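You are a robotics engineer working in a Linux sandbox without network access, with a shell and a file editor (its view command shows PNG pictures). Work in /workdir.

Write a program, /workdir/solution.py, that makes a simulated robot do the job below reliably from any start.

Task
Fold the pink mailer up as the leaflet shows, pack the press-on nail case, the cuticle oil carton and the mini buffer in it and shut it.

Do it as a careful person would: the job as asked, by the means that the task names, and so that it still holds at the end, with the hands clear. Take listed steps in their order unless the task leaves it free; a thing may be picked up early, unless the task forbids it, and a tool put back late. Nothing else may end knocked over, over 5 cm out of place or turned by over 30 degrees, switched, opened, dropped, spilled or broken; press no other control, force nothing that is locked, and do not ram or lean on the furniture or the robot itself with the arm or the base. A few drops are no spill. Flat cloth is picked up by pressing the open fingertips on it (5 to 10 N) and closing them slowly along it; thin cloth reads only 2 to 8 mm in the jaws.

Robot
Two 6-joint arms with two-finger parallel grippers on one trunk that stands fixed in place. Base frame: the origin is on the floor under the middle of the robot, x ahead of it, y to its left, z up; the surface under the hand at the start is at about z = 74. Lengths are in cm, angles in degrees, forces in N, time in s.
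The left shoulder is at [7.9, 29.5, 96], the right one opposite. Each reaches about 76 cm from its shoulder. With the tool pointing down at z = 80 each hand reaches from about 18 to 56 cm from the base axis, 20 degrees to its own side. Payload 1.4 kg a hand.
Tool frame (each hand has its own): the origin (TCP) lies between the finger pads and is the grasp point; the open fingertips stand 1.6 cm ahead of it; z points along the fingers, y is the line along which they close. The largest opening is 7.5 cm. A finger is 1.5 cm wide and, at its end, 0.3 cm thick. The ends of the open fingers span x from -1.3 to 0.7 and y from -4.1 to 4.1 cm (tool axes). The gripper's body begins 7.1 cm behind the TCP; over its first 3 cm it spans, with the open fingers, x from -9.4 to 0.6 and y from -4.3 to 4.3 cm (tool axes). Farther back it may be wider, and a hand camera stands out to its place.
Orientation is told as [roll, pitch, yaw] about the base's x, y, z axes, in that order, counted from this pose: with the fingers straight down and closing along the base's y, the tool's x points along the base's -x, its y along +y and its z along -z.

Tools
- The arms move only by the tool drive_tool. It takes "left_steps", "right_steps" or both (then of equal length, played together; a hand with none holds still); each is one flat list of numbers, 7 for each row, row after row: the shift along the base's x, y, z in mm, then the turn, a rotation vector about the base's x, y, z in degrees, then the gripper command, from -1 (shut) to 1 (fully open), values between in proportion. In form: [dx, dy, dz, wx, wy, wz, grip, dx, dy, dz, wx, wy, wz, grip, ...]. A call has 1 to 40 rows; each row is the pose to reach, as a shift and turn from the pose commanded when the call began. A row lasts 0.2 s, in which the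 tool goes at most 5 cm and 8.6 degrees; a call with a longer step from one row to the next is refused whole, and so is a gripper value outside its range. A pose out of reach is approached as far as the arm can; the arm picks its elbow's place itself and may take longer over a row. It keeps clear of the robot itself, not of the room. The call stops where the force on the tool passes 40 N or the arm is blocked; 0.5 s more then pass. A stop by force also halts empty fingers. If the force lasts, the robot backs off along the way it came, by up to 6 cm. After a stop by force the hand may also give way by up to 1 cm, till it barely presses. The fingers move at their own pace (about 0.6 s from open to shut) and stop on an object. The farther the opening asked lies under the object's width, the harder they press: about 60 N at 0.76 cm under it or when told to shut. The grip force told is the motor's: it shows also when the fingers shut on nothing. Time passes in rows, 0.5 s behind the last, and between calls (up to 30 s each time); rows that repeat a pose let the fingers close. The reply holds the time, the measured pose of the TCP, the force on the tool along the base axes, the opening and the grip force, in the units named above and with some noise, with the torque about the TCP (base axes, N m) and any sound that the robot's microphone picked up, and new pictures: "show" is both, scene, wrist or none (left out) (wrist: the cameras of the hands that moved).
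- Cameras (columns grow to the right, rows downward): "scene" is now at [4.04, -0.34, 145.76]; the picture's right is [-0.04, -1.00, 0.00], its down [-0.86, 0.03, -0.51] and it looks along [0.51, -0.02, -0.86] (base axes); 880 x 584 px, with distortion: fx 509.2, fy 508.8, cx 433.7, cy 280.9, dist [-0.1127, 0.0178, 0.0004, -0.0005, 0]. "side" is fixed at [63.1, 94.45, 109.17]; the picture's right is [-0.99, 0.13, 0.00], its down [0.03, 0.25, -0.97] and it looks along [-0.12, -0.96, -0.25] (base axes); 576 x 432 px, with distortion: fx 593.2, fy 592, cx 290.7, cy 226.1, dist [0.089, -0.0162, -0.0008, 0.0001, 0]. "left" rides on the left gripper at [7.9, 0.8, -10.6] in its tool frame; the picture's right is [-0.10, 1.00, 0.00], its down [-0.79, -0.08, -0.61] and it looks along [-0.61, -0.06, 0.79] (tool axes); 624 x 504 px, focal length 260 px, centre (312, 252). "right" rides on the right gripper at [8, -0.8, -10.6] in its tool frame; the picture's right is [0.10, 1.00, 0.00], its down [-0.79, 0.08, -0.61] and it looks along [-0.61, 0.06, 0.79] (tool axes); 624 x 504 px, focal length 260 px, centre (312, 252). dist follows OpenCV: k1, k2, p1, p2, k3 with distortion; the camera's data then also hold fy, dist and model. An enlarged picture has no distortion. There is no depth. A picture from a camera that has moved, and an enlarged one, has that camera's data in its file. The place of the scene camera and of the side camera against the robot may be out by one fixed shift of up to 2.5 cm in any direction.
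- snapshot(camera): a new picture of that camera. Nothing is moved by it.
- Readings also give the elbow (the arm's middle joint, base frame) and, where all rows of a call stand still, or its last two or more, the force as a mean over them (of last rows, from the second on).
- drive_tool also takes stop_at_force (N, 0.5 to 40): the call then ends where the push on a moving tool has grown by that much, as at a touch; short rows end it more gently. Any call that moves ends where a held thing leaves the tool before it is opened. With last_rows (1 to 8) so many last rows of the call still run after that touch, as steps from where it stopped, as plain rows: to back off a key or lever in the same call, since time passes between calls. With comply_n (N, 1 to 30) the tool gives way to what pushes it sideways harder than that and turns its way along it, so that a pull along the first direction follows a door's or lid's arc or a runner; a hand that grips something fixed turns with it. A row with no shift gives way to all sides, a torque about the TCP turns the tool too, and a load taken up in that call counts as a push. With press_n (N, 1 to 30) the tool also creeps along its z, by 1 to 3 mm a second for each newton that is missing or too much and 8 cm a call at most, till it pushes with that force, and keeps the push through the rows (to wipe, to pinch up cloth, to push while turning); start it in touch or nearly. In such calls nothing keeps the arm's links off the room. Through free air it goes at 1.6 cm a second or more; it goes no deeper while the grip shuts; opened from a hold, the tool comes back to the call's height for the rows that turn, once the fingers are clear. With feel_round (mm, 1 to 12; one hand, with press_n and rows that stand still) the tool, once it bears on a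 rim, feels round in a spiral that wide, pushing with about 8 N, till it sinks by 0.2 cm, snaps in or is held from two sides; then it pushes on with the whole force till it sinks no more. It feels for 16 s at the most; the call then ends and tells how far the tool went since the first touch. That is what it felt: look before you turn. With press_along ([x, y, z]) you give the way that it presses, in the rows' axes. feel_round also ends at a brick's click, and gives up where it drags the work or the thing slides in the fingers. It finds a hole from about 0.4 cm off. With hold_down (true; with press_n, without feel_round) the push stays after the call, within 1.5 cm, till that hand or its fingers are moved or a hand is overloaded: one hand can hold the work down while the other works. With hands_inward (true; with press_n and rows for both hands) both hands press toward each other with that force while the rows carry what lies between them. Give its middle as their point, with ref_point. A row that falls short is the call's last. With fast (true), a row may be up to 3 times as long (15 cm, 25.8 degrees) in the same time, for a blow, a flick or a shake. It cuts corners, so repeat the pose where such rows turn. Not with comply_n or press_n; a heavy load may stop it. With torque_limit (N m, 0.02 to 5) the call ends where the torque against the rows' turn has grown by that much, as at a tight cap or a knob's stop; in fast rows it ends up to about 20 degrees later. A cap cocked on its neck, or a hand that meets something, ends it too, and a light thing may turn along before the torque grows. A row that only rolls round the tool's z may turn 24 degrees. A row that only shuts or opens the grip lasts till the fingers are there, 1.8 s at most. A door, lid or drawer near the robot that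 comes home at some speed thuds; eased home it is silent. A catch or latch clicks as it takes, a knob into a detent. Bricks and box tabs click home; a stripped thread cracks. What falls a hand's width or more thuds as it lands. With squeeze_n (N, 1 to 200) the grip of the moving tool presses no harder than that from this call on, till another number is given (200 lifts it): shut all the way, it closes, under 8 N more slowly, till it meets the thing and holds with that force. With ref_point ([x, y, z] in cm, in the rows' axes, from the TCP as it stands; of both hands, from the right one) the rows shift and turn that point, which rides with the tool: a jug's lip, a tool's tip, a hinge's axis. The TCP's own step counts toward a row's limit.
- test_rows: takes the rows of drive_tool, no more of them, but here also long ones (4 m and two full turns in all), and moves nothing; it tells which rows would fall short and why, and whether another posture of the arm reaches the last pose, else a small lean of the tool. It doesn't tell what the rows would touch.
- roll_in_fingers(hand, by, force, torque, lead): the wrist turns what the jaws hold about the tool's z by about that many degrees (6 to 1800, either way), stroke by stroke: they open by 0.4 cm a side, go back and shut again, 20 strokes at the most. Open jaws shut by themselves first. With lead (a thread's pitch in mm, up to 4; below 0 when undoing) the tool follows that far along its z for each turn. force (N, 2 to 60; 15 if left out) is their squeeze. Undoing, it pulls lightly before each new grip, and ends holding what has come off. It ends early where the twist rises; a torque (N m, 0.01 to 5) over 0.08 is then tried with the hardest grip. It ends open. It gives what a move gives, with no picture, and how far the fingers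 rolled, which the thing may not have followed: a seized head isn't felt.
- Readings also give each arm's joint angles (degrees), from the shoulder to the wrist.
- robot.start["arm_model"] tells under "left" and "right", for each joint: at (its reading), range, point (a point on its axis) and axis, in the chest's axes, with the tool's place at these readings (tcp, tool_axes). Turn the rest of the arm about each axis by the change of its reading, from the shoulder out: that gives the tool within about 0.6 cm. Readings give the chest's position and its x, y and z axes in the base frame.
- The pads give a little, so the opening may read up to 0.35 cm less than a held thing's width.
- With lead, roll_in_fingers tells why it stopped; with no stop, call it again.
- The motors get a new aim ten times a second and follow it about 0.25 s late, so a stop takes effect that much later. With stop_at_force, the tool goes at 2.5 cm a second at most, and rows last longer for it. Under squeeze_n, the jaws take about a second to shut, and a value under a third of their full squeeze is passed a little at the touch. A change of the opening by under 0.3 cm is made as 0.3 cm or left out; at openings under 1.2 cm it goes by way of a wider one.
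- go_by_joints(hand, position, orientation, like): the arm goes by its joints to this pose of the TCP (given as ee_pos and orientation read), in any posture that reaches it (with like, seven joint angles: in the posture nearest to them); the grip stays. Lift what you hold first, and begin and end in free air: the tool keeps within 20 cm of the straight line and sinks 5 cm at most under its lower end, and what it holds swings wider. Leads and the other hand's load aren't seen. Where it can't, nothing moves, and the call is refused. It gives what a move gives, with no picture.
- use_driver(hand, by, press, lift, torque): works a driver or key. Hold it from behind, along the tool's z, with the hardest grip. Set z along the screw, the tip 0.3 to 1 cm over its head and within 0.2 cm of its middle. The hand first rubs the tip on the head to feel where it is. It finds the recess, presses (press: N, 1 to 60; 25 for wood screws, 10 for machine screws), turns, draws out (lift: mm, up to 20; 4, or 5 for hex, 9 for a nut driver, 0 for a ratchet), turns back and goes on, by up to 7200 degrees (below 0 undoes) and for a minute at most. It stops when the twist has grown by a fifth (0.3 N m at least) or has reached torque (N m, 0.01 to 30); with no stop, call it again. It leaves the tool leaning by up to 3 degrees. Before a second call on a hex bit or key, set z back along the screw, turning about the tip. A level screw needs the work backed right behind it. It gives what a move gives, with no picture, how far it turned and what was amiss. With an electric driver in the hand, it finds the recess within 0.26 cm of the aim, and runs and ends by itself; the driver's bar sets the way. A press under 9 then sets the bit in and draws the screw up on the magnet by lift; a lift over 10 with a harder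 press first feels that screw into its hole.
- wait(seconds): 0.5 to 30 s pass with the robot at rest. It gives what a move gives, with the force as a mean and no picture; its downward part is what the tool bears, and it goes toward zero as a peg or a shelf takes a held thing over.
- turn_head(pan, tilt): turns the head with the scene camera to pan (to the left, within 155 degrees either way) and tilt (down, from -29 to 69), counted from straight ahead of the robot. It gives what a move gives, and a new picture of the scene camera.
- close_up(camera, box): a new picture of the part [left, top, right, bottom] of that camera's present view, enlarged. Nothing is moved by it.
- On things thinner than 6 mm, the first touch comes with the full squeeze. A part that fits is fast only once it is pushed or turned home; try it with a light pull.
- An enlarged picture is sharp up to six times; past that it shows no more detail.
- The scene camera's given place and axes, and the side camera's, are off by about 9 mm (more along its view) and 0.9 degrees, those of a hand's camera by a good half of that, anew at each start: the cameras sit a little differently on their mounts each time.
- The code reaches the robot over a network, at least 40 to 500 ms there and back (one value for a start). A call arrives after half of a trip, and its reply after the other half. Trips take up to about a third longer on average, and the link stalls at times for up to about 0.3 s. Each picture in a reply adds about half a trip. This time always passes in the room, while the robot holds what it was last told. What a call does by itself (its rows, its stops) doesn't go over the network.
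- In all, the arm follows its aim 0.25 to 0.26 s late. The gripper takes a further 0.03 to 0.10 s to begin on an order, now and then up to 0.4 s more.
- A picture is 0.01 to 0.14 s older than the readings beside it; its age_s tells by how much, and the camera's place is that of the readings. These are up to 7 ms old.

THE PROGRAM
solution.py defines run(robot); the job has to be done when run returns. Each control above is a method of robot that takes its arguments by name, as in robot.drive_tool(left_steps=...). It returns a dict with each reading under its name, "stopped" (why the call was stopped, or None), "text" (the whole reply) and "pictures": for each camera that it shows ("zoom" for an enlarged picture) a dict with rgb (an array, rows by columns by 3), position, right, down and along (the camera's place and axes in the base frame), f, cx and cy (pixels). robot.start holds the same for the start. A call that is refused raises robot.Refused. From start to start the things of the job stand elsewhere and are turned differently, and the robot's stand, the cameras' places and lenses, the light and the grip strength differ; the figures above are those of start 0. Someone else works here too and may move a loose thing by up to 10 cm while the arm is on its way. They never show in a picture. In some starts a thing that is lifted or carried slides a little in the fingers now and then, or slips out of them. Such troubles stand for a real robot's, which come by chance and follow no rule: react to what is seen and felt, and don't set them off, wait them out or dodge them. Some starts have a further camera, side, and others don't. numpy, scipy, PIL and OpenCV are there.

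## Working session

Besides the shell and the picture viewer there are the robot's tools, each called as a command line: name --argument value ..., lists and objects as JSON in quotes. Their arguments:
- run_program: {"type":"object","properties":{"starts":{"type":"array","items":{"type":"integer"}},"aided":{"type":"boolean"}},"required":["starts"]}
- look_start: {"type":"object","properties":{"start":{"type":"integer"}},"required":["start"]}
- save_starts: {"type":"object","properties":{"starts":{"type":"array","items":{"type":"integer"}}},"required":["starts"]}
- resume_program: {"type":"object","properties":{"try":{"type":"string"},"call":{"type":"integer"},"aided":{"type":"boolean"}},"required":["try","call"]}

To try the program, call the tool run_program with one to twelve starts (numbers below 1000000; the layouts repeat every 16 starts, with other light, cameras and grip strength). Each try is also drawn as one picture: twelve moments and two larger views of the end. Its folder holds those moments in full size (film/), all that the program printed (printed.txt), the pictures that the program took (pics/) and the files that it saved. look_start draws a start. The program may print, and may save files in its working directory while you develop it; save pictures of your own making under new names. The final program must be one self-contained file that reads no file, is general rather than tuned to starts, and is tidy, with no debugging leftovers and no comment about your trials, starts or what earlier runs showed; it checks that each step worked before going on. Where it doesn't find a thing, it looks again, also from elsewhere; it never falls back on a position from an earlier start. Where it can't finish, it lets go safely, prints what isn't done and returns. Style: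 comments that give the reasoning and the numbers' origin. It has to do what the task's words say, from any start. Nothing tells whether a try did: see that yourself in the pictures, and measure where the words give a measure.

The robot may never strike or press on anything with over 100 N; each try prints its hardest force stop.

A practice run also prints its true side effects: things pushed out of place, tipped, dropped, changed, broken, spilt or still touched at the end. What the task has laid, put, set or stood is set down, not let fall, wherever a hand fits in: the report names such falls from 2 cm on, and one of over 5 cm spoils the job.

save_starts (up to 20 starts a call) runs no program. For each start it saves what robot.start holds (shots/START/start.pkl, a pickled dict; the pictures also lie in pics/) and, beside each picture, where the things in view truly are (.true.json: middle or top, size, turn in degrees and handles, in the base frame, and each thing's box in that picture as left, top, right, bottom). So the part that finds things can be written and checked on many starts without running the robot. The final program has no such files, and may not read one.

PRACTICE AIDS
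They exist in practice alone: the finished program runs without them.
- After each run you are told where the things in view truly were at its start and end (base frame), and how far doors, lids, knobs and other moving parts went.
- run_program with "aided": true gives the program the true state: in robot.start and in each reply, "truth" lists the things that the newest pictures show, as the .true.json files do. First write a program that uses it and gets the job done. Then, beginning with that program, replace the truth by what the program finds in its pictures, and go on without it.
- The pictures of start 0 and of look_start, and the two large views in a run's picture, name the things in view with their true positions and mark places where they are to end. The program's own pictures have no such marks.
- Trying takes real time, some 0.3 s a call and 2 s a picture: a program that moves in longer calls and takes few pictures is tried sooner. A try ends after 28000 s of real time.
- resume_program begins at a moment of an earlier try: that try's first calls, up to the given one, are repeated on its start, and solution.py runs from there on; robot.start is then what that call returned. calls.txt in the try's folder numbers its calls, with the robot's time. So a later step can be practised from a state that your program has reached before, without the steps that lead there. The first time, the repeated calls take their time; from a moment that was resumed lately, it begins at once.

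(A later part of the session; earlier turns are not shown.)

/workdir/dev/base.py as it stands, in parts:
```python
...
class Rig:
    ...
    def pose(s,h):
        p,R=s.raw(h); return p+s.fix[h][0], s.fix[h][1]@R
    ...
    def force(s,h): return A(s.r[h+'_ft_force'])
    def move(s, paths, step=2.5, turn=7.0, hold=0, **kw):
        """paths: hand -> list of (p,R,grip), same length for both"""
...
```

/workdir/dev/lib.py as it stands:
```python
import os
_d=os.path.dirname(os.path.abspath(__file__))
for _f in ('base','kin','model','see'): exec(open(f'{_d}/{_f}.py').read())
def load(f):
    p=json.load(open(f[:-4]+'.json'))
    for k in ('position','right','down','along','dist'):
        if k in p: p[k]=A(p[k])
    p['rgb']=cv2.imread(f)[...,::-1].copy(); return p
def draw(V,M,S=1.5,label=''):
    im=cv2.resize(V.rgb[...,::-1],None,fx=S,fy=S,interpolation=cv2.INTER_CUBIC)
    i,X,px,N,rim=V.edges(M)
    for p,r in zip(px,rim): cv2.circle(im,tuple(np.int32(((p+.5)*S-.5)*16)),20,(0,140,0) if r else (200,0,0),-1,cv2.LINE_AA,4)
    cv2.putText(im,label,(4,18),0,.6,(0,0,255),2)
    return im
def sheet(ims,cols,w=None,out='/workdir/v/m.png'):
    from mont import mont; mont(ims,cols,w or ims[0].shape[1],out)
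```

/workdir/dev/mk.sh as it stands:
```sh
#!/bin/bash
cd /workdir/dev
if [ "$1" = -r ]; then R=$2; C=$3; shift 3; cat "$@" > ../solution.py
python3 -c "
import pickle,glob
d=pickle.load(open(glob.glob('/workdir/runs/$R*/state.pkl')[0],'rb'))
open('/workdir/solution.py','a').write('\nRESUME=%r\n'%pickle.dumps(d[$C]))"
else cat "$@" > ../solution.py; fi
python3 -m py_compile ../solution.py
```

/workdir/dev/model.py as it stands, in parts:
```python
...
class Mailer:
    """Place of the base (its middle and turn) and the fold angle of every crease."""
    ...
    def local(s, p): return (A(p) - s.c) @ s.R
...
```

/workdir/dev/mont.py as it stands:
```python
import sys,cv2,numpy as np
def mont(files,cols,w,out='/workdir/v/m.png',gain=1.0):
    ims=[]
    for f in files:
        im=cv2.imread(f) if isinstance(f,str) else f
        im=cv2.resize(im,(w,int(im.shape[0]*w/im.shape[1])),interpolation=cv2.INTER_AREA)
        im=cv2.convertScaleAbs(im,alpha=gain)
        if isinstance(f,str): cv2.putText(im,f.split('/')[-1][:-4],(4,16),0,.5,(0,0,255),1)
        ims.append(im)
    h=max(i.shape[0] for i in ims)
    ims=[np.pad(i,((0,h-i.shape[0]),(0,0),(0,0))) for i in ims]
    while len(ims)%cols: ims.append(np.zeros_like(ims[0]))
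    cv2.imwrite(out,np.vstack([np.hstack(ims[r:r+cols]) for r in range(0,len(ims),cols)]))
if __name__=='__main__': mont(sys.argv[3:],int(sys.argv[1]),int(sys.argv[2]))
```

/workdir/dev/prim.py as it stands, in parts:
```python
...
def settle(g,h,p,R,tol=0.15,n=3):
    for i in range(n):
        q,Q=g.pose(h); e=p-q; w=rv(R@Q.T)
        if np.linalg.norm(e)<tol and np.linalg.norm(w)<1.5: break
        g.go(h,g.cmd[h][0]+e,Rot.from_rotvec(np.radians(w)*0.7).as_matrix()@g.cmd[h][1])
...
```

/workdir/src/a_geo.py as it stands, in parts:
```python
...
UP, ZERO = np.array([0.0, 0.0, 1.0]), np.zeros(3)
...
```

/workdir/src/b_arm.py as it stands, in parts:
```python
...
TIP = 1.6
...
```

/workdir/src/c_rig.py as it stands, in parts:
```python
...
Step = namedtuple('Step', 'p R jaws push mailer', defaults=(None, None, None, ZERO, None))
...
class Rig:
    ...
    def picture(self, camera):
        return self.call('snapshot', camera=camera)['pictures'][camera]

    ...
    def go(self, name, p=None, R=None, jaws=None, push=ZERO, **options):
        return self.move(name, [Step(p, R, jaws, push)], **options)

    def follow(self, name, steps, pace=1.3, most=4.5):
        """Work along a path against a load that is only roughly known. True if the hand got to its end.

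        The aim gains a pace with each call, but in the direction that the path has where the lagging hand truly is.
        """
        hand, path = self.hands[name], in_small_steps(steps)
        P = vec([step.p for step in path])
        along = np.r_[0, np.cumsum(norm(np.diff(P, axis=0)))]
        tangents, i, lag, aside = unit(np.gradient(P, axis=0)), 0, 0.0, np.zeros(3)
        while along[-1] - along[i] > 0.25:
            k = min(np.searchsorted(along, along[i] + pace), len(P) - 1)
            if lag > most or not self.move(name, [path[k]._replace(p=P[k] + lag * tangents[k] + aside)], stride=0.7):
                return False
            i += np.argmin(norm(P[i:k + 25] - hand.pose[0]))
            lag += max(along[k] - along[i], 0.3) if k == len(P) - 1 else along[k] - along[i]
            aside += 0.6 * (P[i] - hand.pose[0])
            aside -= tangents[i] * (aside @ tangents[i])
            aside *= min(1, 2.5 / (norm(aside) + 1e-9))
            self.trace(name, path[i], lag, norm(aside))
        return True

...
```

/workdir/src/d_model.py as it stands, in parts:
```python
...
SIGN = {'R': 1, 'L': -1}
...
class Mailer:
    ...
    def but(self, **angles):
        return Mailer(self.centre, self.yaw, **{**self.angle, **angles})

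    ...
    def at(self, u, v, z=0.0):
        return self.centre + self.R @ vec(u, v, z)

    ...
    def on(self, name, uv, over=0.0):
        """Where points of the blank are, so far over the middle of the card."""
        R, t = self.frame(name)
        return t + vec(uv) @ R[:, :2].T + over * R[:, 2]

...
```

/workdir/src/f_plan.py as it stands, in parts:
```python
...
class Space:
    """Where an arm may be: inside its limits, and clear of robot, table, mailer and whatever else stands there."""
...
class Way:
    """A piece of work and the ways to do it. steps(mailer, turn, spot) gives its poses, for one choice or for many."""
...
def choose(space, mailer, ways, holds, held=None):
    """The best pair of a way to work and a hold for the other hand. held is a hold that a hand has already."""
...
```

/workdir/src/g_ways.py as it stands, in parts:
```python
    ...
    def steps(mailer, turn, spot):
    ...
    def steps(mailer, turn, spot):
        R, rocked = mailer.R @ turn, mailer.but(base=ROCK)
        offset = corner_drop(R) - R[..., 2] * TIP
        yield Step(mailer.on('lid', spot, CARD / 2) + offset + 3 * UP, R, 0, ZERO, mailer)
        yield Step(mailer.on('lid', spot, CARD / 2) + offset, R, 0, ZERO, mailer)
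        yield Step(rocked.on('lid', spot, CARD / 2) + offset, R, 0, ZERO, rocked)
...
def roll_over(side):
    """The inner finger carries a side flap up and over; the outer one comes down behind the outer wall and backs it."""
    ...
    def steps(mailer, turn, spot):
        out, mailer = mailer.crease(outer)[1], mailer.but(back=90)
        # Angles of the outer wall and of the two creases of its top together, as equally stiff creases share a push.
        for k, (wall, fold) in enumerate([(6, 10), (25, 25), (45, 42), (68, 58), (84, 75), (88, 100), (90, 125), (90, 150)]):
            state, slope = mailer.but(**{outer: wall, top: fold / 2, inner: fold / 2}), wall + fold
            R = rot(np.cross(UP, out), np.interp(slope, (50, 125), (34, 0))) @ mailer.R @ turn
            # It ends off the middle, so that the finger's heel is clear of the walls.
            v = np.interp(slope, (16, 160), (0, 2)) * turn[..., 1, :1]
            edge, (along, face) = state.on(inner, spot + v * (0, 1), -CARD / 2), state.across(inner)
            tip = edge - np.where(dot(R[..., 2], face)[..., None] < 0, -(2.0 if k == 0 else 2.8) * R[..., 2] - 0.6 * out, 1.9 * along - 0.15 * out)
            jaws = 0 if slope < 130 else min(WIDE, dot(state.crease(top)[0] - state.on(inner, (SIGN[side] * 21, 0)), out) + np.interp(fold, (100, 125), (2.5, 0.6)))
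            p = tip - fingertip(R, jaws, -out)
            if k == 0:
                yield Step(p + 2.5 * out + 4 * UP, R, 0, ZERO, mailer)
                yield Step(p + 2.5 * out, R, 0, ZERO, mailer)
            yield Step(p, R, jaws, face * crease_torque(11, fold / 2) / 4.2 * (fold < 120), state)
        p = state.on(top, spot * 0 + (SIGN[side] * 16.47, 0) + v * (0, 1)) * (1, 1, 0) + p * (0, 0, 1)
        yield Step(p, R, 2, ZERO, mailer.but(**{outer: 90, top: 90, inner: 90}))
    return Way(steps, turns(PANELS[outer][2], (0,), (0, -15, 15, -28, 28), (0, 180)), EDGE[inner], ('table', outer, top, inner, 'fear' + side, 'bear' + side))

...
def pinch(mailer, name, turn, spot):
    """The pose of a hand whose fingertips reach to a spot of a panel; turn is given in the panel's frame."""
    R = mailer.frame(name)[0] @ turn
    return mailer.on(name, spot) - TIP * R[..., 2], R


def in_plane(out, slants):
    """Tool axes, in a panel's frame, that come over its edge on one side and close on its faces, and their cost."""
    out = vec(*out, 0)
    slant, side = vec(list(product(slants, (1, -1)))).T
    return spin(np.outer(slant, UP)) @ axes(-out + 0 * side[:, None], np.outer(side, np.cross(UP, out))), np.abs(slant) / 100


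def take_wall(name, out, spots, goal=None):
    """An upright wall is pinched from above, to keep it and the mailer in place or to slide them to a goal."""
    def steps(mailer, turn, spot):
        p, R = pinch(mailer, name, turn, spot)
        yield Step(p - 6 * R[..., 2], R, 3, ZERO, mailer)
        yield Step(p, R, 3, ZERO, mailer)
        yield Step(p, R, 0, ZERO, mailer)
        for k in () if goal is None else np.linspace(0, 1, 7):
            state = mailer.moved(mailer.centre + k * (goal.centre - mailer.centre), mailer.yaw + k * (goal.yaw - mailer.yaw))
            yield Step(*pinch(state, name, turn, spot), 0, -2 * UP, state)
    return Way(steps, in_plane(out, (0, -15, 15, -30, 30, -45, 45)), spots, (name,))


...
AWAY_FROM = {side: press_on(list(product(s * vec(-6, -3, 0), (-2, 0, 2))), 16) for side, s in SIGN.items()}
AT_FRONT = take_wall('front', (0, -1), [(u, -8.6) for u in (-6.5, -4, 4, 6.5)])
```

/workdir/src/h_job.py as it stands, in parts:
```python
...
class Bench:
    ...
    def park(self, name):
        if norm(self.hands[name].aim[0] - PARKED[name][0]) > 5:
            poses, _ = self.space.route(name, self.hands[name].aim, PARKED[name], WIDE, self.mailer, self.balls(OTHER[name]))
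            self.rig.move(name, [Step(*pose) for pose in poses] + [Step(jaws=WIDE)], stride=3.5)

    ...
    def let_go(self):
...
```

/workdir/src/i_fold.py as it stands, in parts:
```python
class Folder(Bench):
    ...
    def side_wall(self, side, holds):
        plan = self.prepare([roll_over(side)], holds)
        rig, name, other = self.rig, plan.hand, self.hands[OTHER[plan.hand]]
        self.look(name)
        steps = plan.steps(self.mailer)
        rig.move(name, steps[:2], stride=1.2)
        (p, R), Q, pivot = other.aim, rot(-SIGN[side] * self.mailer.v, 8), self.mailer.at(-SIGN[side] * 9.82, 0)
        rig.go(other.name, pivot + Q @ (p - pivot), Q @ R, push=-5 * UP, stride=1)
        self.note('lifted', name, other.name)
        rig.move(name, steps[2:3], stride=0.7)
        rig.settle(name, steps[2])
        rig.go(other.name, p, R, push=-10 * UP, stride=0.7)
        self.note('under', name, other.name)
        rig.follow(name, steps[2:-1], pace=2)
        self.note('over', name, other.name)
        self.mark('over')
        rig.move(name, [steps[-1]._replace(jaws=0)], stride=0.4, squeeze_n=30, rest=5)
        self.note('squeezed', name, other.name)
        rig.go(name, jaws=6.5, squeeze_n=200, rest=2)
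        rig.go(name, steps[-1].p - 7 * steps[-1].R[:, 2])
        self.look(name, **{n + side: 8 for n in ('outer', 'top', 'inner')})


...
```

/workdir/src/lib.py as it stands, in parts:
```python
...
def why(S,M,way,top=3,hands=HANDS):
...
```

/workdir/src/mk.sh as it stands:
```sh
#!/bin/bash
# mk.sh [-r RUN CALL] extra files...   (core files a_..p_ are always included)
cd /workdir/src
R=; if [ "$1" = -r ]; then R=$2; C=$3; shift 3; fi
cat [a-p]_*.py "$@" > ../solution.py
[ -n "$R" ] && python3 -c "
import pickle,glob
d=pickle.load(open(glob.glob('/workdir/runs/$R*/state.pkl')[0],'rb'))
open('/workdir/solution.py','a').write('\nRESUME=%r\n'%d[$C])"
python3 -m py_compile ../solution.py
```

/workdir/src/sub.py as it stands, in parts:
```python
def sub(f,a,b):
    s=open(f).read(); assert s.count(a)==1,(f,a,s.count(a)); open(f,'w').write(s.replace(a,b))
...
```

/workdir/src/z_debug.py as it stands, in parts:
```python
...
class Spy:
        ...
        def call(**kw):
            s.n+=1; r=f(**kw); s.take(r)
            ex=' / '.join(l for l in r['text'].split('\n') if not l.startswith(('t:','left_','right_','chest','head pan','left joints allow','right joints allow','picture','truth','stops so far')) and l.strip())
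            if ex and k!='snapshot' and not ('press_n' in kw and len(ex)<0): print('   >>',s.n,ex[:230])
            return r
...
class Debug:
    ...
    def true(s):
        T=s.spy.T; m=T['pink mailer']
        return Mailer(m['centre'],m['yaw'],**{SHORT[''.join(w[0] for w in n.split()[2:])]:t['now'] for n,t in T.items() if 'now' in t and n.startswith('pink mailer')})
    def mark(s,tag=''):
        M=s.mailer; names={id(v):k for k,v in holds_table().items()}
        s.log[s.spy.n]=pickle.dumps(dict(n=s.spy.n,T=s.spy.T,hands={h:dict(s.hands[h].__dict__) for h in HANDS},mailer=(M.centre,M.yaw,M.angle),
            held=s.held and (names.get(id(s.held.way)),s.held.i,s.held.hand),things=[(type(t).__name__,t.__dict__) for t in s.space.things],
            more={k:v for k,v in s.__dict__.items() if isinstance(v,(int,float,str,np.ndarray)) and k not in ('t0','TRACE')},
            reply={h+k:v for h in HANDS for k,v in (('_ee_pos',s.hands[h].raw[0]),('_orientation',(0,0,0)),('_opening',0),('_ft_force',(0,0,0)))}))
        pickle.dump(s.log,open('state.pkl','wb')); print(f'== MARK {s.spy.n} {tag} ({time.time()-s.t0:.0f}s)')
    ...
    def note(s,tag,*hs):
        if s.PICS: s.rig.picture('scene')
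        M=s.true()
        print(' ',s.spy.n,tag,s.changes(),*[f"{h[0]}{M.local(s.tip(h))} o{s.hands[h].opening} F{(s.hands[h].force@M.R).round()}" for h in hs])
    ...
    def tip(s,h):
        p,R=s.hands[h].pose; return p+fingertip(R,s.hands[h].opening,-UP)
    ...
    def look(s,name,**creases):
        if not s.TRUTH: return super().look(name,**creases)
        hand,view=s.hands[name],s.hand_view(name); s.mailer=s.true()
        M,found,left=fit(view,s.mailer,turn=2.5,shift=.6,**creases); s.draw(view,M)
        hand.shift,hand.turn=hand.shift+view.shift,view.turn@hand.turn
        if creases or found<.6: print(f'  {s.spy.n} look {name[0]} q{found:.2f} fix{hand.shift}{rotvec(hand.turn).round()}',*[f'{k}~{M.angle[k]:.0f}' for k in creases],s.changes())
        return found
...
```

View /workdir/runs/079_start3/film.png

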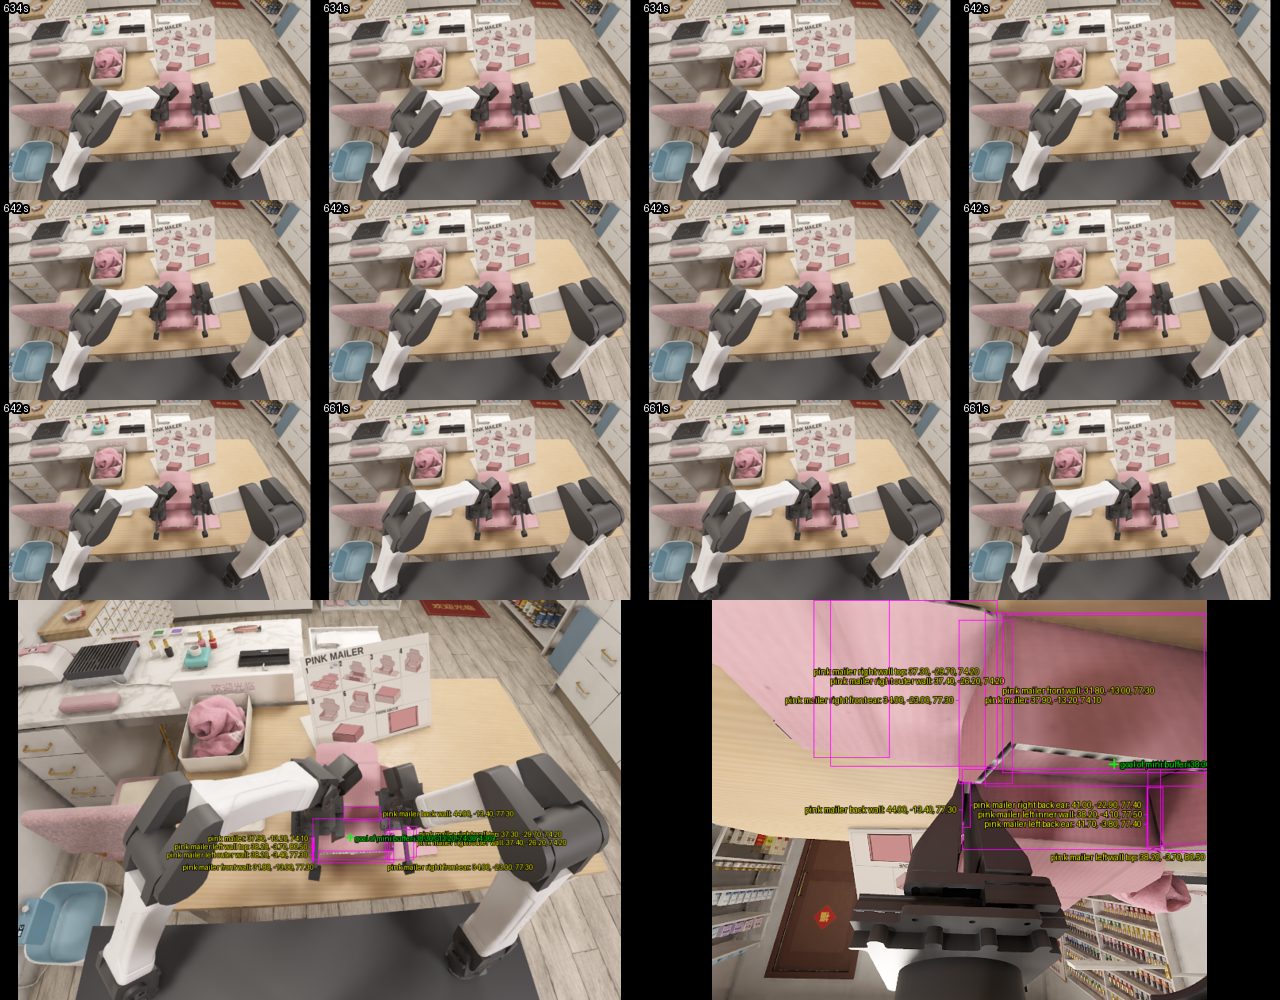

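```bash
cd /workdir/src; cat > e.py <<'EOF'
from sub import *
sub('g_ways.py',"""        p = state.on(top, spot * 0 + (SIGN[side] * 16.47, 0) + v * (0, 1)) * (1, 1, 0) + p * (0, 0, 1)
        yield Step(p, R, 2, ZERO, mailer.but(**{outer: 90, top: 90, inner: 90}))
""","""        # The tabs only reach their slots when the fingers squeeze close to them.
        state = mailer.but(**{outer: 90, top: 90, inner: 90})
        yield Step(state.on(outer, (SIGN[side] * 11.3, 0) + v * (0, 1), 0.35) - TIP * R[..., 2], R, 2.6, ZERO, state)
""")
sub('g_ways.py',"""AT_FRONT = take_wall""","""AT_SIDE = {side: take_wall('outer' + side, (s, 0), [(s * 12.6, v) for v in (-2, 0, 2)]) for side, s in SIGN.items()}
AT_FRONT = take_wall""")
sub('g_ways.py',"""    return Way(steps, in_plane(out, (0, -15, 15, -30, 30, -45, 45)), spots, (name,))""",
"""    layers = [layer + name[-1] for layer in ('top', 'inner', 'fear', 'bear') if name.startswith('outer')]
    return Way(steps, in_plane(out, (0, -15, 15, -30, 30, -45, 45)), spots, (name, *layers))""")
sub('g_ways.py',"""    return mailer.on(name, spot) - TIP * R[..., 2], R""","""    return mailer.on(name, spot, 0.35 * name.startswith('outer')) - TIP * R[..., 2], R""")
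sub('i_fold.py',"""        rig.move(name, [steps[-1]._replace(jaws=0)], stride=0.4, squeeze_n=30, rest=5)
        self.note('squeezed', name, other.name)
        rig.go(name, jaws=6.5, squeeze_n=200, rest=2)
""","""        rig.move(name, steps[-1:], stride=0.4)
        rig.settle(name, steps[-1])
        rig.go(name, jaws=0, rest=3)
        self.note('squeezed', name, other.name)
        rig.go(name, jaws=6.5, rest=2)
""")
EOF
python3 e.py
cat > x1.py <<'EOF'
class Job(Debug,Folder): pass
def run(robot):
    j=Job(robot); j.TRACE=True
    j.side_wall('R',[AT_SIDE['L']]); j.mark('sideR')
    j.let_go(); j.park('left'); j.park('right'); j.note('end'); j.mark('parked')
    j.rig.call('close_up',camera='scene',box=[380,220,660,440])
EOF
cat > t.py <<'EOF'
from lib import *
S=Space(); M=Mailer((37.9,-13.2),-92,front=86,back=86,lid=-59,wingR=65,fearR=82,bearR=87,fearL=90,bearL=90,outerL=90,topL=76,innerL=103)
why(S,M,AT_SIDE['L'],hands=['left']); why(S,M,roll_over('R'),hands=['right'])
p=choose(S,M,[roll_over('R')],[AT_SIDE['L']]); print(p.room,p.hand)
EOF
python3 t.py; ./mk.sh -r 079 399 z_debug.py x1.py
```

```text
   l 12 z [ 0.   0.3 -1. ] x [ 0.  -1.  -0.3] [-12.6  -2. ] innerL 2.6@2[-0 -1 -5.] topL 2.6@2[-0 -1 -5.] table 2.8@1[0 0 1.]
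   l 13 z [ 0.   0.3 -1. ] x [ 0.  -1.  -0.3] [-12.6   0. ] innerL 2.6@2[-0 -1 -5.] topL 2.6@2[-0 -1 -5.] table 2.8@1[0 0 1.]
   l 14 z [ 0.   0.3 -1. ] x [ 0.  -1.  -0.3] [-12.6   2. ] innerL 2.6@2[-0 -1 -5.] topL 2.6@2[-0 -1 -5.] table 2.8@1[0 0 1.]
   r 5 z [-0.5  0.3 -0.8] x [-0.1 -1.  -0.2] [22.85  0.  ] wingR 1.8@10[-8 -1 -8.] topR 2.2@10[-0 -1 -5.] outerR 2.2@10[-0 -1 -5.]
   r 9 z [-0.5  0.5 -0.7] x [-0.3 -0.9 -0.4] [22.85  0.  ] front 1.6@10[-0  1 -5.] topR 1.8@10[-0 -1 -5.] outerR 1.8@10[-0 -1 -5.]
   r 1 z [-0.6  0.  -0.8] x [-0. -1.  0.] [22.85  0.  ] wingR -1.5@10[-8 -1 -8.] lid 0.3@10[-9  1 -5.] back 1.5@10[-9  1 -5.]
1.8444652598238531 right
```

resume_program --try "079_start3" --call 399 --aided true

```text
start 3: the program ran to its end; ended at 752 s after 63 calls; force stops 2, the hardest at 56 N; side effects: none; picture: runs/080_start3/film.png
truly, at the start (base frame, cm): pink mailer middle [39.0, -27.4, 74.1], turned -127.0 degrees; press-on nail case middle [49.9, 13.0, 75.2], turned -179.0 degrees; pink mailer inside top [39.3, -27.7, 74.3], turned -127.0 degrees; cuticle oil carton middle [49.8, 20.2, 75.2], turned -179.0 degrees; mini buffer middle [49.7, 25.8, 75.2], turned -179.0 degrees; pink mailer left front ear middle [39.2, -12.4, 74.1], turned to -0.0 degrees (shut 90.0, open 0.0); pink mailer front wall middle [31.8, -21.9, 74.1], turned to 0.0 degrees (shut 90.0, open 0.0); pink mailer left outer wall middle [46.8, -17.1, 74.1], turned to -0.0 degrees (shut 90.0, open 0.0); pink mailer left wall top middle [49.0, -14.3, 74.1], turned to 0.0 degrees (shut 90.0, open 0.0); pink mailer right front ear middle [24.5, -31.6, 74.1], turned to -0.0 degrees (shut 90.0, open 0.0); pink mailer left inner wall middle [51.0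, -11.6, 74.1], turned to 0.0 degrees (shut 90.0, open 0.0); pink mailer right outer wall middle [31.1, -37.8, 74.1], turned to -0.0 degrees (shut 90.0, open 0.0); pink mailer left back ear middle [53.4, -23.2, 74.1], turned to 0.0 degrees (shut 90.0, open 0.0); pink mailer back wall middle [46.2, -32.9, 74.1], turned to -0.0 degrees (shut 90.0, open 0.0); pink mailer right wall top middle [29.0, -40.5, 74.1], turned to 0.0 degrees (shut 90.0, open 0.0); pink mailer right inner wall middle [26.9, -43.3, 74.1], turned to 0.0 degrees (shut 90.0, open 0.0)
truly, at the end (base frame, cm): pink mailer middle [38.4, -13.2, 74.1], turned -95.0 degrees; press-on nail case middle [49.6, 13.7, 75.2], turned 178.0 degrees; pink mailer inside top [38.8, -13.3, 74.3], turned -95.0 degrees; cuticle oil carton middle [49.8, 20.9, 75.2], turned 178.0 degrees; mini buffer middle [49.9, 26.5, 75.2], turned 178.0 degrees
truly, parts that move: pink mailer left front ear turns from 90 (shut) to 0 (open) degrees: -0 at the start, -0 to 89.9 on the way, 89.5 at the end; pink mailer front wall turns from 90 (shut) to 0 (open) degrees: 0 at the start, 0 to 86.6 on the way, 86.2 at the end; pink mailer left outer wall turns from 90 (shut) to 0 (open) degrees: -0 at the start, -0 to 90.3 on the way, 89.6 at the end; pink mailer left wall top turns from 90 (shut) to 0 (open) degrees: 0 at the start, 0 to 88.4 on the way, 78.5 at the end; pink mailer right front ear turns from 90 (shut) to 0 (open) degrees: -0 at the start, -0 to 91 on the way, 84.5 at the end; pink mailer left inner wall turns from 90 (shut) to 0 (open) degrees: 0 at the start, 0 to 112.7 on the way, 100.7 at the end; pink mailer right outer wall turns from 90 (shut) to 0 (open) degrees: -0 at the start, -0 to 90.4 on the way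, 54.6 at the end; pink mailer left back ear turns from 90 (shut) to 0 (open) degrees: 0 at the start, 0 to 89.9 on the way, 89.5 at the end
  399 PLAN room 1.8 right spot[22.9  0. ] z[-0.   0.3 -1. ] x[-0.  -1.  -0.3] | hold left spot[-12.6   2. ] z[ 0.   0.3 -1. ] x[ 0.  -1.  -0.3]
  409 pinched [ 37.9 -13. ]-92 TILT 1 bearR=81 topL=78 l[-9.8  2.   2.9] o0.87 F[-5. -6.  1.]
  410 held [ 37.9 -13. ]-92 TILT 1  l[-9.8  2.   2.9] o0.87 F[-5. -6.  1.]
  415 lifted [ 37.9 -12.8]-92 TILT 9  r[24.6  0.8  1. ] o0.0 F[1. 1. 3.] l[-10.    1.9   2.8] o0.84 F[5. 4. 5.]
  420 under [ 38. -13.]-92 TILT 1 outerR=7 topR=4 innerR=3 innerL=101 r[22.3  0.6  0.9] o0.0 F[0. 1. 1.] l[-9.   1.8  2.8] o0.84 F[-5. -6. 11.]
    ba90/85 ou25/11 to12/9 in12/8 T1 l0.4 F4,-1,-3
    ba90/85 ou25/15 to12/17 in12/14 T1 l0.2 F7,4,-2
    ba90/85 ou45/19 to21/30 in21/14  l0.1 F5,6,-1
    ba90/85 ou45/33 to21/29 in21/10 T1 l-0.0 F4,6,-0
    ba90/85 ou45/48 to21/24 in21/7 T1 l-0.2 F2,6,-2
    ba90/85 ou68/60 to29/22 in29/6 T1 l-0.4 F2,0,-5
    ba90/85 ou68/73 to29/21 in29/6 T1 l-0.3 F2,-1,-2
    ba90/85 ou68/86 to29/20 in29/5 T1 l-0.4 F3,-4,-0
    ba90/85 fe82/90 be81/90 ou84/90 to38/44 in38/13  l0.2 F3,1,3
    ba90/85 fe82/90 be81/90 ou88/90 to50/64 in50/13  l0.2 F1,1,4
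    ba90/85 fe82/90 be81/90 ou90/90 to62/78 in62/12  l0.7 F2,2,9
    ba90/85 fe82/90 be81/90 ou90/90 to62/82 in62/11  l2.7 F-0,-1,24
    ba90/85 fe82/90 be81/90 ou90/90 to62/83 in62/10  l4.8 F-1,-4,35
  447 over [ 38.  -12.9]-92 fearR=90 bearR=90 outerR=90 topR=83 innerR=10 r[ 7.5 -2.1  5.2] o3.91 F[-1. -4. 35.] l[-9.   1.9  2.7] o0.87 F[-4. -3. 12.]
== MARK 447 over (115s)
   >> 449 stopped in row 2 (right hand): the force on the tool passed its limit at 56 N (the readings are from after the stop); the commanded pose is now the measured one
   >> 451 stopped in row 1 (right hand): the force on the tool passed its limit at 54 N (the readings are from after the stop); the commanded pose is now the measured one
  452 squeezed [ 38.  -12.8]-92 innerR=7 r[10.2 -1.4  5.8] o0.46 F[ 1. -3.  3.] l[-8.9  1.9  2.9] o0.84 F[-2. -1.  2.]
  455 look r q0.83 fix[-0.2  0.8  0.1][ 3. -6. -0.] outerR~79 topR~73 innerR~11 [ 38.  -12.8]-92 fearR=88 bearR=87 outerR=76 topR=70 innerR=12
== MARK 455 sideR (138s)
  461 end [ 38.4 -13.2]-95 back=83 fearR=84 bearR=82 outerR=55 topR=53 innerR=8
== MARK 461 parked (174s)
   >> 462 2.52 times; it has an f, cx and cy of its own
```

```bash
cd /workdir; ls runs/080_start3/pics | grep png | tr '\n' ' '; python3 dev/mont.py 3 600 $(ls runs/080_start3/pics/*right.png | tail -7 | head -6)
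```

```text
450_left.png 456_left.png 461_scene.png 462_scene.png 464_right.png 467_scene.png 472_scene.png 474_right.png 476_right.png 478_right.png 480_right.png 482_right.png 484_right.png 486_right.png 488_right.png 490_right.png 492_right.png 494_right.png 496_right.png 498_right.png 499_scene.png 504_scene.png 507_right.png 513_scene.png 514_zoom.png 
```

View /workdir/v/m.png

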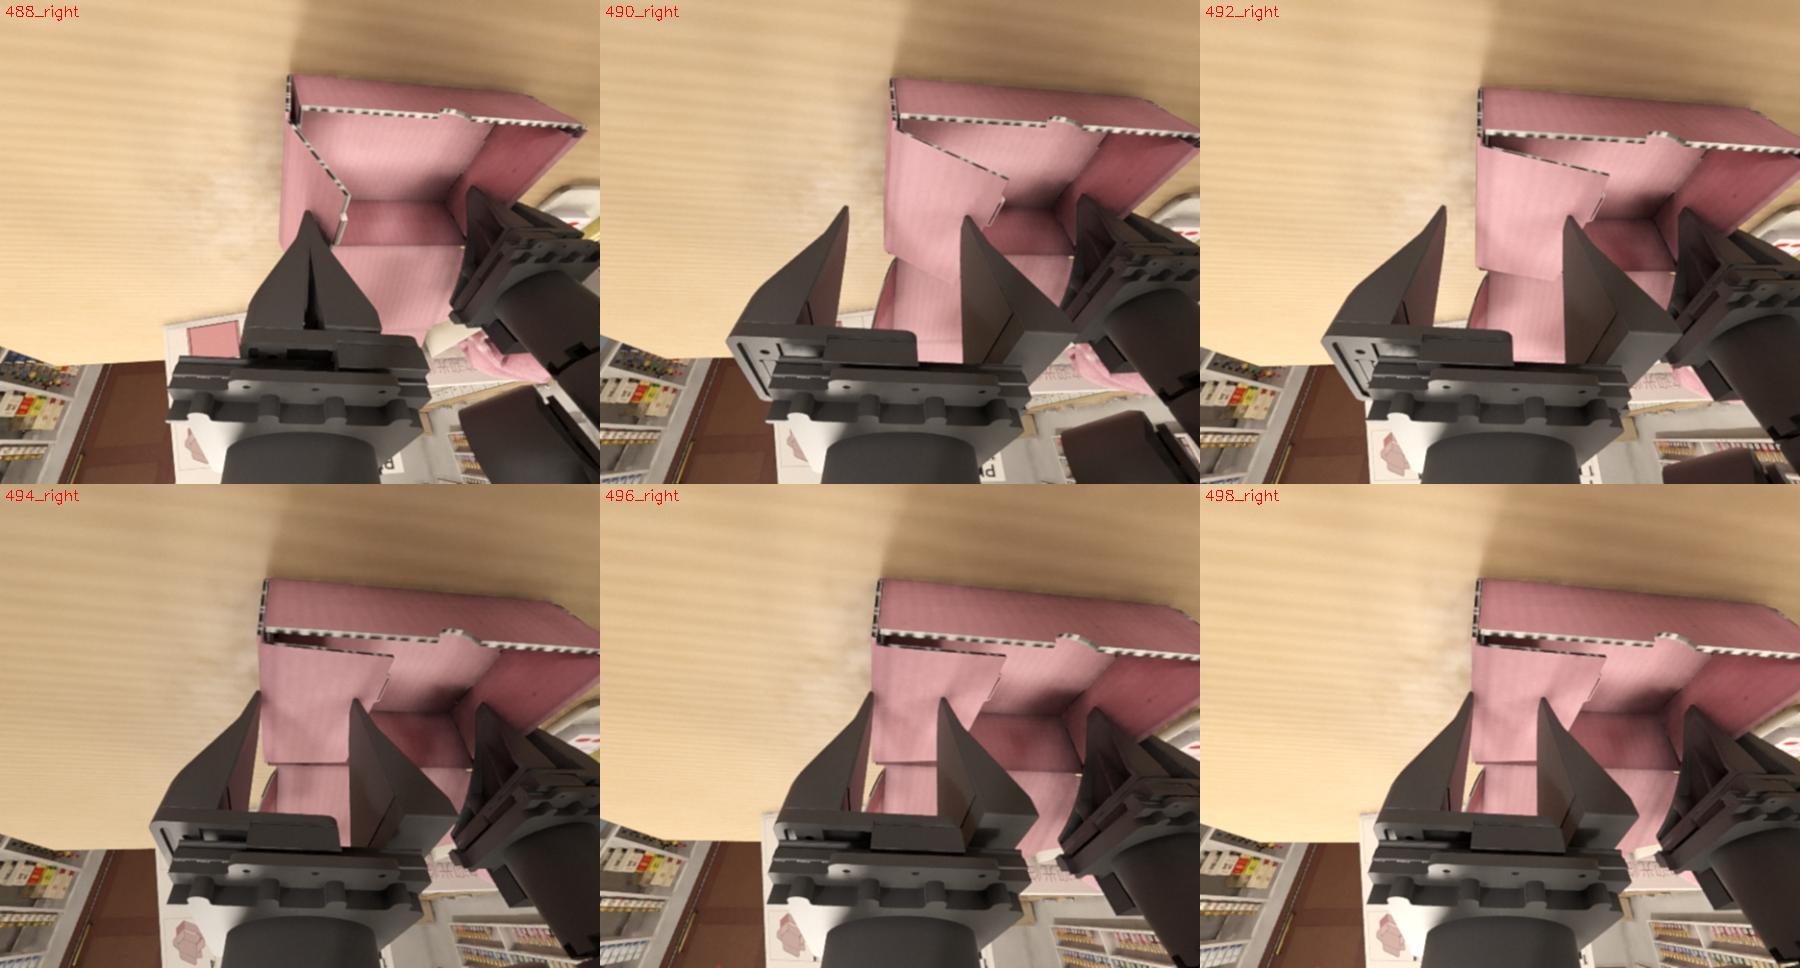

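```bash
cd /workdir/src; cat > e.py <<'EOF'
from sub import *
sub('g_ways.py',"np.interp(fold, (100, 125), (2.5, 0.6))","np.interp(fold, (100, 150), (3, 0.6))")
sub('c_rig.py',"""            if lag > most or not self.move(name, [path[k]._replace(p=P[k] + lag * tangents[k] + aside)], stride=0.7):
""","""            step = path[k]._replace(p=P[k] + lag * tangents[k] + aside, jaws=max(path[i].jaws, path[k].jaws))
            if lag > most or not self.move(name, [step], stride=0.7):
""")
sub('i_fold.py',"""        rig.follow(name, steps[2:-1], pace=2)
""","""        rig.follow(name, steps[2:7], pace=2)
        self.look(name, **{n + side: 8 for n in ('outer', 'top', 'inner')})
        rig.follow(name, steps[6:-1], pace=2, most=3)
""")
EOF
python3 e.py; ./mk.sh -r 079 399 z_debug.py x1.py
```

```text
(no output)
```

resume_program --try "079_start3" --call 399 --aided true

```text
start 3: the program ran to its end; ended at 753 s after 64 calls; force stops 0; side effects: none; picture: runs/081_start3/film.png
truly, at the start (base frame, cm): pink mailer middle [39.0, -27.4, 74.1], turned -127.0 degrees; press-on nail case middle [49.9, 13.0, 75.2], turned -179.0 degrees; pink mailer inside top [39.3, -27.7, 74.3], turned -127.0 degrees; cuticle oil carton middle [49.8, 20.2, 75.2], turned -179.0 degrees; mini buffer middle [49.7, 25.8, 75.2], turned -179.0 degrees; pink mailer left front ear middle [39.2, -12.4, 74.1], turned to -0.0 degrees (shut 90.0, open 0.0); pink mailer front wall middle [31.8, -21.9, 74.1], turned to 0.0 degrees (shut 90.0, open 0.0); pink mailer left outer wall middle [46.8, -17.1, 74.1], turned to -0.0 degrees (shut 90.0, open 0.0); pink mailer left wall top middle [49.0, -14.3, 74.1], turned to 0.0 degrees (shut 90.0, open 0.0); pink mailer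 right front ear middle [24.5, -31.6, 74.1], turned to -0.0 degrees (shut 90.0, open 0.0); pink mailer left inner wall middle [51.0, -11.6, 74.1], turned to 0.0 degrees (shut 90.0, open 0.0); pink mailer right outer wall middle [31.1, -37.8, 74.1], turned to -0.0 degrees (shut 90.0, open 0.0); pink mailer left back ear middle [53.4, -23.2, 74.1], turned to 0.0 degrees (shut 90.0, open 0.0); pink mailer back wall middle [46.2, -32.9, 74.1], turned to -0.0 degrees (shut 90.0, open 0.0); pink mailer right wall top middle [29.0, -40.5, 74.1], turned to 0.0 degrees (shut 90.0, open 0.0); pink mailer right inner wall middle [26.9, -43.3, 74.1], turned to 0.0 degrees (shut 90.0, open 0.0)
truly, at the end (base frame, cm): pink mailer middle [38.0, -12.9, 74.1], turned -92.0 degrees; press-on nail case middle [49.6, 13.7, 75.2], turned 178.0 degrees; pink mailer inside top [38.4, -12.9, 74.3], turned -92.0 degrees; cuticle oil carton middle [49.8, 20.9, 75.2], turned 178.0 degrees; mini buffer middle [49.9, 26.5, 75.2], turned 178.0 degrees
truly, parts that move: pink mailer left front ear turns from 90 (shut) to 0 (open) degrees: -0 at the start, -0 to 89.6 on the way, 89.5 at the end; pink mailer front wall turns from 90 (shut) to 0 (open) degrees: 0 at the start, 0 to 86.4 on the way, 86.3 at the end; pink mailer left outer wall turns from 90 (shut) to 0 (open) degrees: -0 at the start, -0 to 90 on the way, 89.6 at the end; pink mailer left wall top turns from 90 (shut) to 0 (open) degrees: 0 at the start, 0 to 78.8 on the way, 78.5 at the end; pink mailer right front ear turns from 90 (shut) to 0 (open) degrees: -0 at the start, -0 to 90 on the way, 83.8 at the end; pink mailer left inner wall turns from 90 (shut) to 0 (open) degrees: 0 at the start, 0 to 103.1 on the way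, 100.7 at the end; pink mailer right outer wall turns from 90 (shut) to 0 (open) degrees: -0 at the start, -0 to 90.4 on the way, 50.6 at the end; pink mailer left back ear turns from 90 (shut) to 0 (open) degrees: 0 at the start, 0 to 89.6 on the way, 89.5 at the end
  399 PLAN room 1.8 right spot[22.9  0. ] z[-0.   0.3 -1. ] x[-0.  -1.  -0.3] | hold left spot[-12.6   2. ] z[ 0.   0.3 -1. ] x[ 0.  -1.  -0.3]
  409 pinched [ 37.9 -13.1]-92 TILT 1 bearR=81 topL=78 l[-9.   1.9  2.9] o0.87 F[-4. -5.  2.]
  410 held [ 37.9 -13.1]-92 TILT 1  l[-9.   1.9  2.9] o0.87 F[-4. -5.  2.]
  415 lifted [ 38.  -12.8]-92 TILT 9  r[24.6  0.7  1. ] o0.0 F[ 1. -1.  2.] l[-10.    1.7   2.8] o0.84 F[3. 4. 6.]
  420 under [ 38. -13.]-92 TILT 1 outerR=7 topR=3 innerR=3 r[22.3  0.6  0.8] o0.0 F[ 2.  5. -3.] l[-9.9  1.7  2.8] o0.84 F[-6. -6. 11.]
    ba90/85 ou25/10 to12/9 in12/9  l0.5 F4,-2,-3
    ba90/85 ou25/15 to12/18 in12/14  l0.2 F7,4,-2
    ba90/85 ou45/18 to21/32 in21/14  l-0.0 F5,6,-1
    ba90/85 ou45/32 to21/30 in21/10  l-0.0 F4,6,-0
    ba90/85 ou45/46 to21/26 in21/8 T1 l-0.2 F4,6,-1
    ba90/85 ou68/59 to29/24 in29/7 T1 l-0.4 F3,-0,-4
    ba90/85 ou68/72 to29/23 in29/6  l-0.3 F2,-1,-2
    ba90/85 ou68/85 to29/22 in29/6  l-0.4 F3,-4,-0
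    ba90/85 fe82/90 be81/90 ou84/90 to38/42 in38/12  l0.1 F3,0,3
    ba90/85 fe82/90 be81/90 ou84/90 to38/46 in38/12  l0.4 F2,1,4
  441 look r q0.83 fix[-0.2  0.4  0.3][ 3. -7.  0.] outerR~89 topR~50 innerR~15 [ 38.  -12.8]-92 fearR=90 bearR=90 outerR=90 topR=46 innerR=12
    ba90/85 fe82/89 be81/88 to62/88 in62/12  l-0.3 F0,1,4
    ba90/85 fe82/89 be81/96 to62/81 in62/32  l0.5 F2,0,6
    ba90/85 fe82/89 be81/89 to75/96 in75/39  l0.8 F-1,0,4
  448 over [ 38.  -12.8]-92 outerR=88 topR=96 innerR=39 r[12.  -1.9  2.8] o6.42 F[-1.  0.  4.] l[-9.   1.8  2.8] o0.84 F[-5. -5. 12.]
== MARK 448 over (123s)
  453 squeezed [ 38.  -12.9]-92 outerR=90 topR=68 innerR=112 r[10.2 -1.6  1.8] o0.84 F[-3.  4.  1.] l[-9.1  1.8  2.8] o0.84 F[-4. -5. 13.]
  456 look r q0.97 fix[-0.1  0.8  0.5][ 3. -4. -0.] outerR~54 topR~55 innerR~59 [ 38.  -12.9]-92 fearR=84 bearR=83 outerR=51 topR=55 innerR=60
== MARK 456 sideR (147s)
  462 end [ 38.  -12.9]-92 back=83 innerL=101
== MARK 462 parked (170s)
   >> 463 2.52 times; it has an f, cx and cy of its own
```

```bash
cd /workdir; cat runs/079_start3/printed.txt; echo; cat runs/078_start3/printed.txt | tail -20; tail -32 runs/079_start3/calls.txt | cut -c1-200; grep -il "click\|sound\|heard" runs/*/printed.txt runs/*/calls.txt | head
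```

```text
   >> 380 2.80 times; it has an f, cx and cy of its own
open [88.5, 85.0, 71.5] [-10.7  -1.5   2.8] 3.0 None [-5. -5.  0.]
deep [88.8, 88.4, 71.6] [-10.5  -1.5   1.8] 3.0 None [1. 1. 4.]
shut [89.9, 69.5, 110.6] [-10.2  -1.6   1.8] 0.87 None [-3. -2.  5.]
   >> 387 2.80 times; it has an f, cx and cy of its own
8 [89.9, 68.2, 111.8] [-10.2  -1.4   1.9] 0.95 None [13.  9.  4.]
16 [89.7, 61.0, 112.7] [-10.3  -1.2   1.8] 1.52 None [13.  7.  5.]
8 [89.8, 69.7, 108.8] [-10.2  -1.5   1.8] 1.06 None [-5. -5.  5.]
0 [90.3, 74.1, 106.1] [-9.3 -1.5  2. ] 0.84 None [-10.  -6.   4.]
open [89.7, 75.7, 103.4] [-6.2 -1.8  1.4] 6.46 None [-5. -3.  3.]
  399 look l q0.84 fix[-0.6 -0.6  0.2][ 1. -3. -1.] outerL~90 topL~76 innerL~104 [ 37.9 -13.2]-92 bearL=89 outerL=90 topL=76 innerL=103
== MARK 399 sideL (58s)

  375 30 [ 37.8 -14.1]-93 bearR=88 bearL=89 outerL=89 topL=96 innerL=65 l[-10.4  -1.7   2.7] o2.24 F[-0.  0. 11.]
  377 45 [ 37.8 -14.1]-93 topL=89 innerL=75 l[-10.3  -1.8   2.7] o2.01 F[-0.  0. 10.]
  379 full [ 37.8 -14.1]-93 topL=83 innerL=84 l[-10.3  -1.9   2.7] o1.82 F[-0.  2. 11.]
== MARK 379 squeezed (20s)
  381 open [ 37.8 -14.1]-93 innerL=69 l[-12.9  -2.2   1.3] o6.46 F[-1.  0.  2.]
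  383 look l q0.80 fix[-0.3 -0.6 -0. ][ 0. -3. -3.] outerL~53 topL~59 innerL~45 [ 37.8 -14.1]-93 fearL=89 bearL=84 outerL=51 topL=57 innerL=44
== MARK 383 sideL (31s)
368 630.8 s snapshot
369 632.4 s drive_tool
370 632.7 s snapshot
371 634.1 s drive_tool
372 634.4 s snapshot
373 634.7 s snapshot
374 636.8 s drive_tool
375 637.0 s snapshot
376 639.1 s drive_tool
377 639.4 s snapshot
378 641.4 s drive_tool
379 641.6 s snapshot
380 642.0 s close_up
381 643.6 s drive_tool
382 643.8 s snapshot
383 645.9 s drive_tool
384 646.1 s snapshot
385 648.3 s drive_tool
386 648.5 s snapshot
387 648.9 s close_up
388 650.5 s drive_tool
389 650.8 s snapshot
390 652.4 s drive_tool
391 652.7 s snapshot
392 654.3 s drive_tool
393 654.5 s snapshot
394 656.2 s drive_tool
395 656.4 s snapshot
396 658.5 s drive_tool
397 658.7 s snapshot
398 660.5 s drive_tool
399 660.8 s snapshot
runs/073_start3/printed.txt
```

```bash
cd /workdir; grep -i "click\|sound\|heard" runs/073_start3/printed.txt; cd src; cat > x1.py <<'EOF'
class Job(Debug,Folder): pass
def run(robot):
    j=Job(robot); rig=j.rig; h='right'; H=j.hands[h]; M=j.true()
    def n(t):
        txt=rig.reply['text']; rig.picture(h); T=j.true(); print(t,[round(T.angle[k+'R'],1) for k in ('outer','top','inner')],T.local(j.tip(h)),H.opening,(H.force@T.R).round(), 'click' in txt)
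    R=H.pose[1]; p=M.at(9.47,-1.6,1.6)-TIP*R[:,2]
    rig.go(h,p,R,jaws=2.6,stride=.5); n('deep')
    rig.go(h,jaws=0,squeeze_n=8,rest=6); n(8)
    rig.go(h,jaws=0,squeeze_n=15,rest=4); n(15)
    rig.go(h,p-.5*UP,rest=2); n('down')
    rig.go(h,jaws=0,squeeze_n=25,rest=4); n(25)
    rig.go(h,p-1*UP,push=-10*UP,rest=2); n('down')
    rig.go(h,p,jaws=3,squeeze_n=200,rest=3); n('open')
    print(rig.reply['text'][-300:], rig.reply.keys())
    j.mark('x')
EOF
./mk.sh -r 081 448 z_debug.py x1.py
```

```text
   >> 248 heard: thud, thud
   >> 249 heard: thud
```

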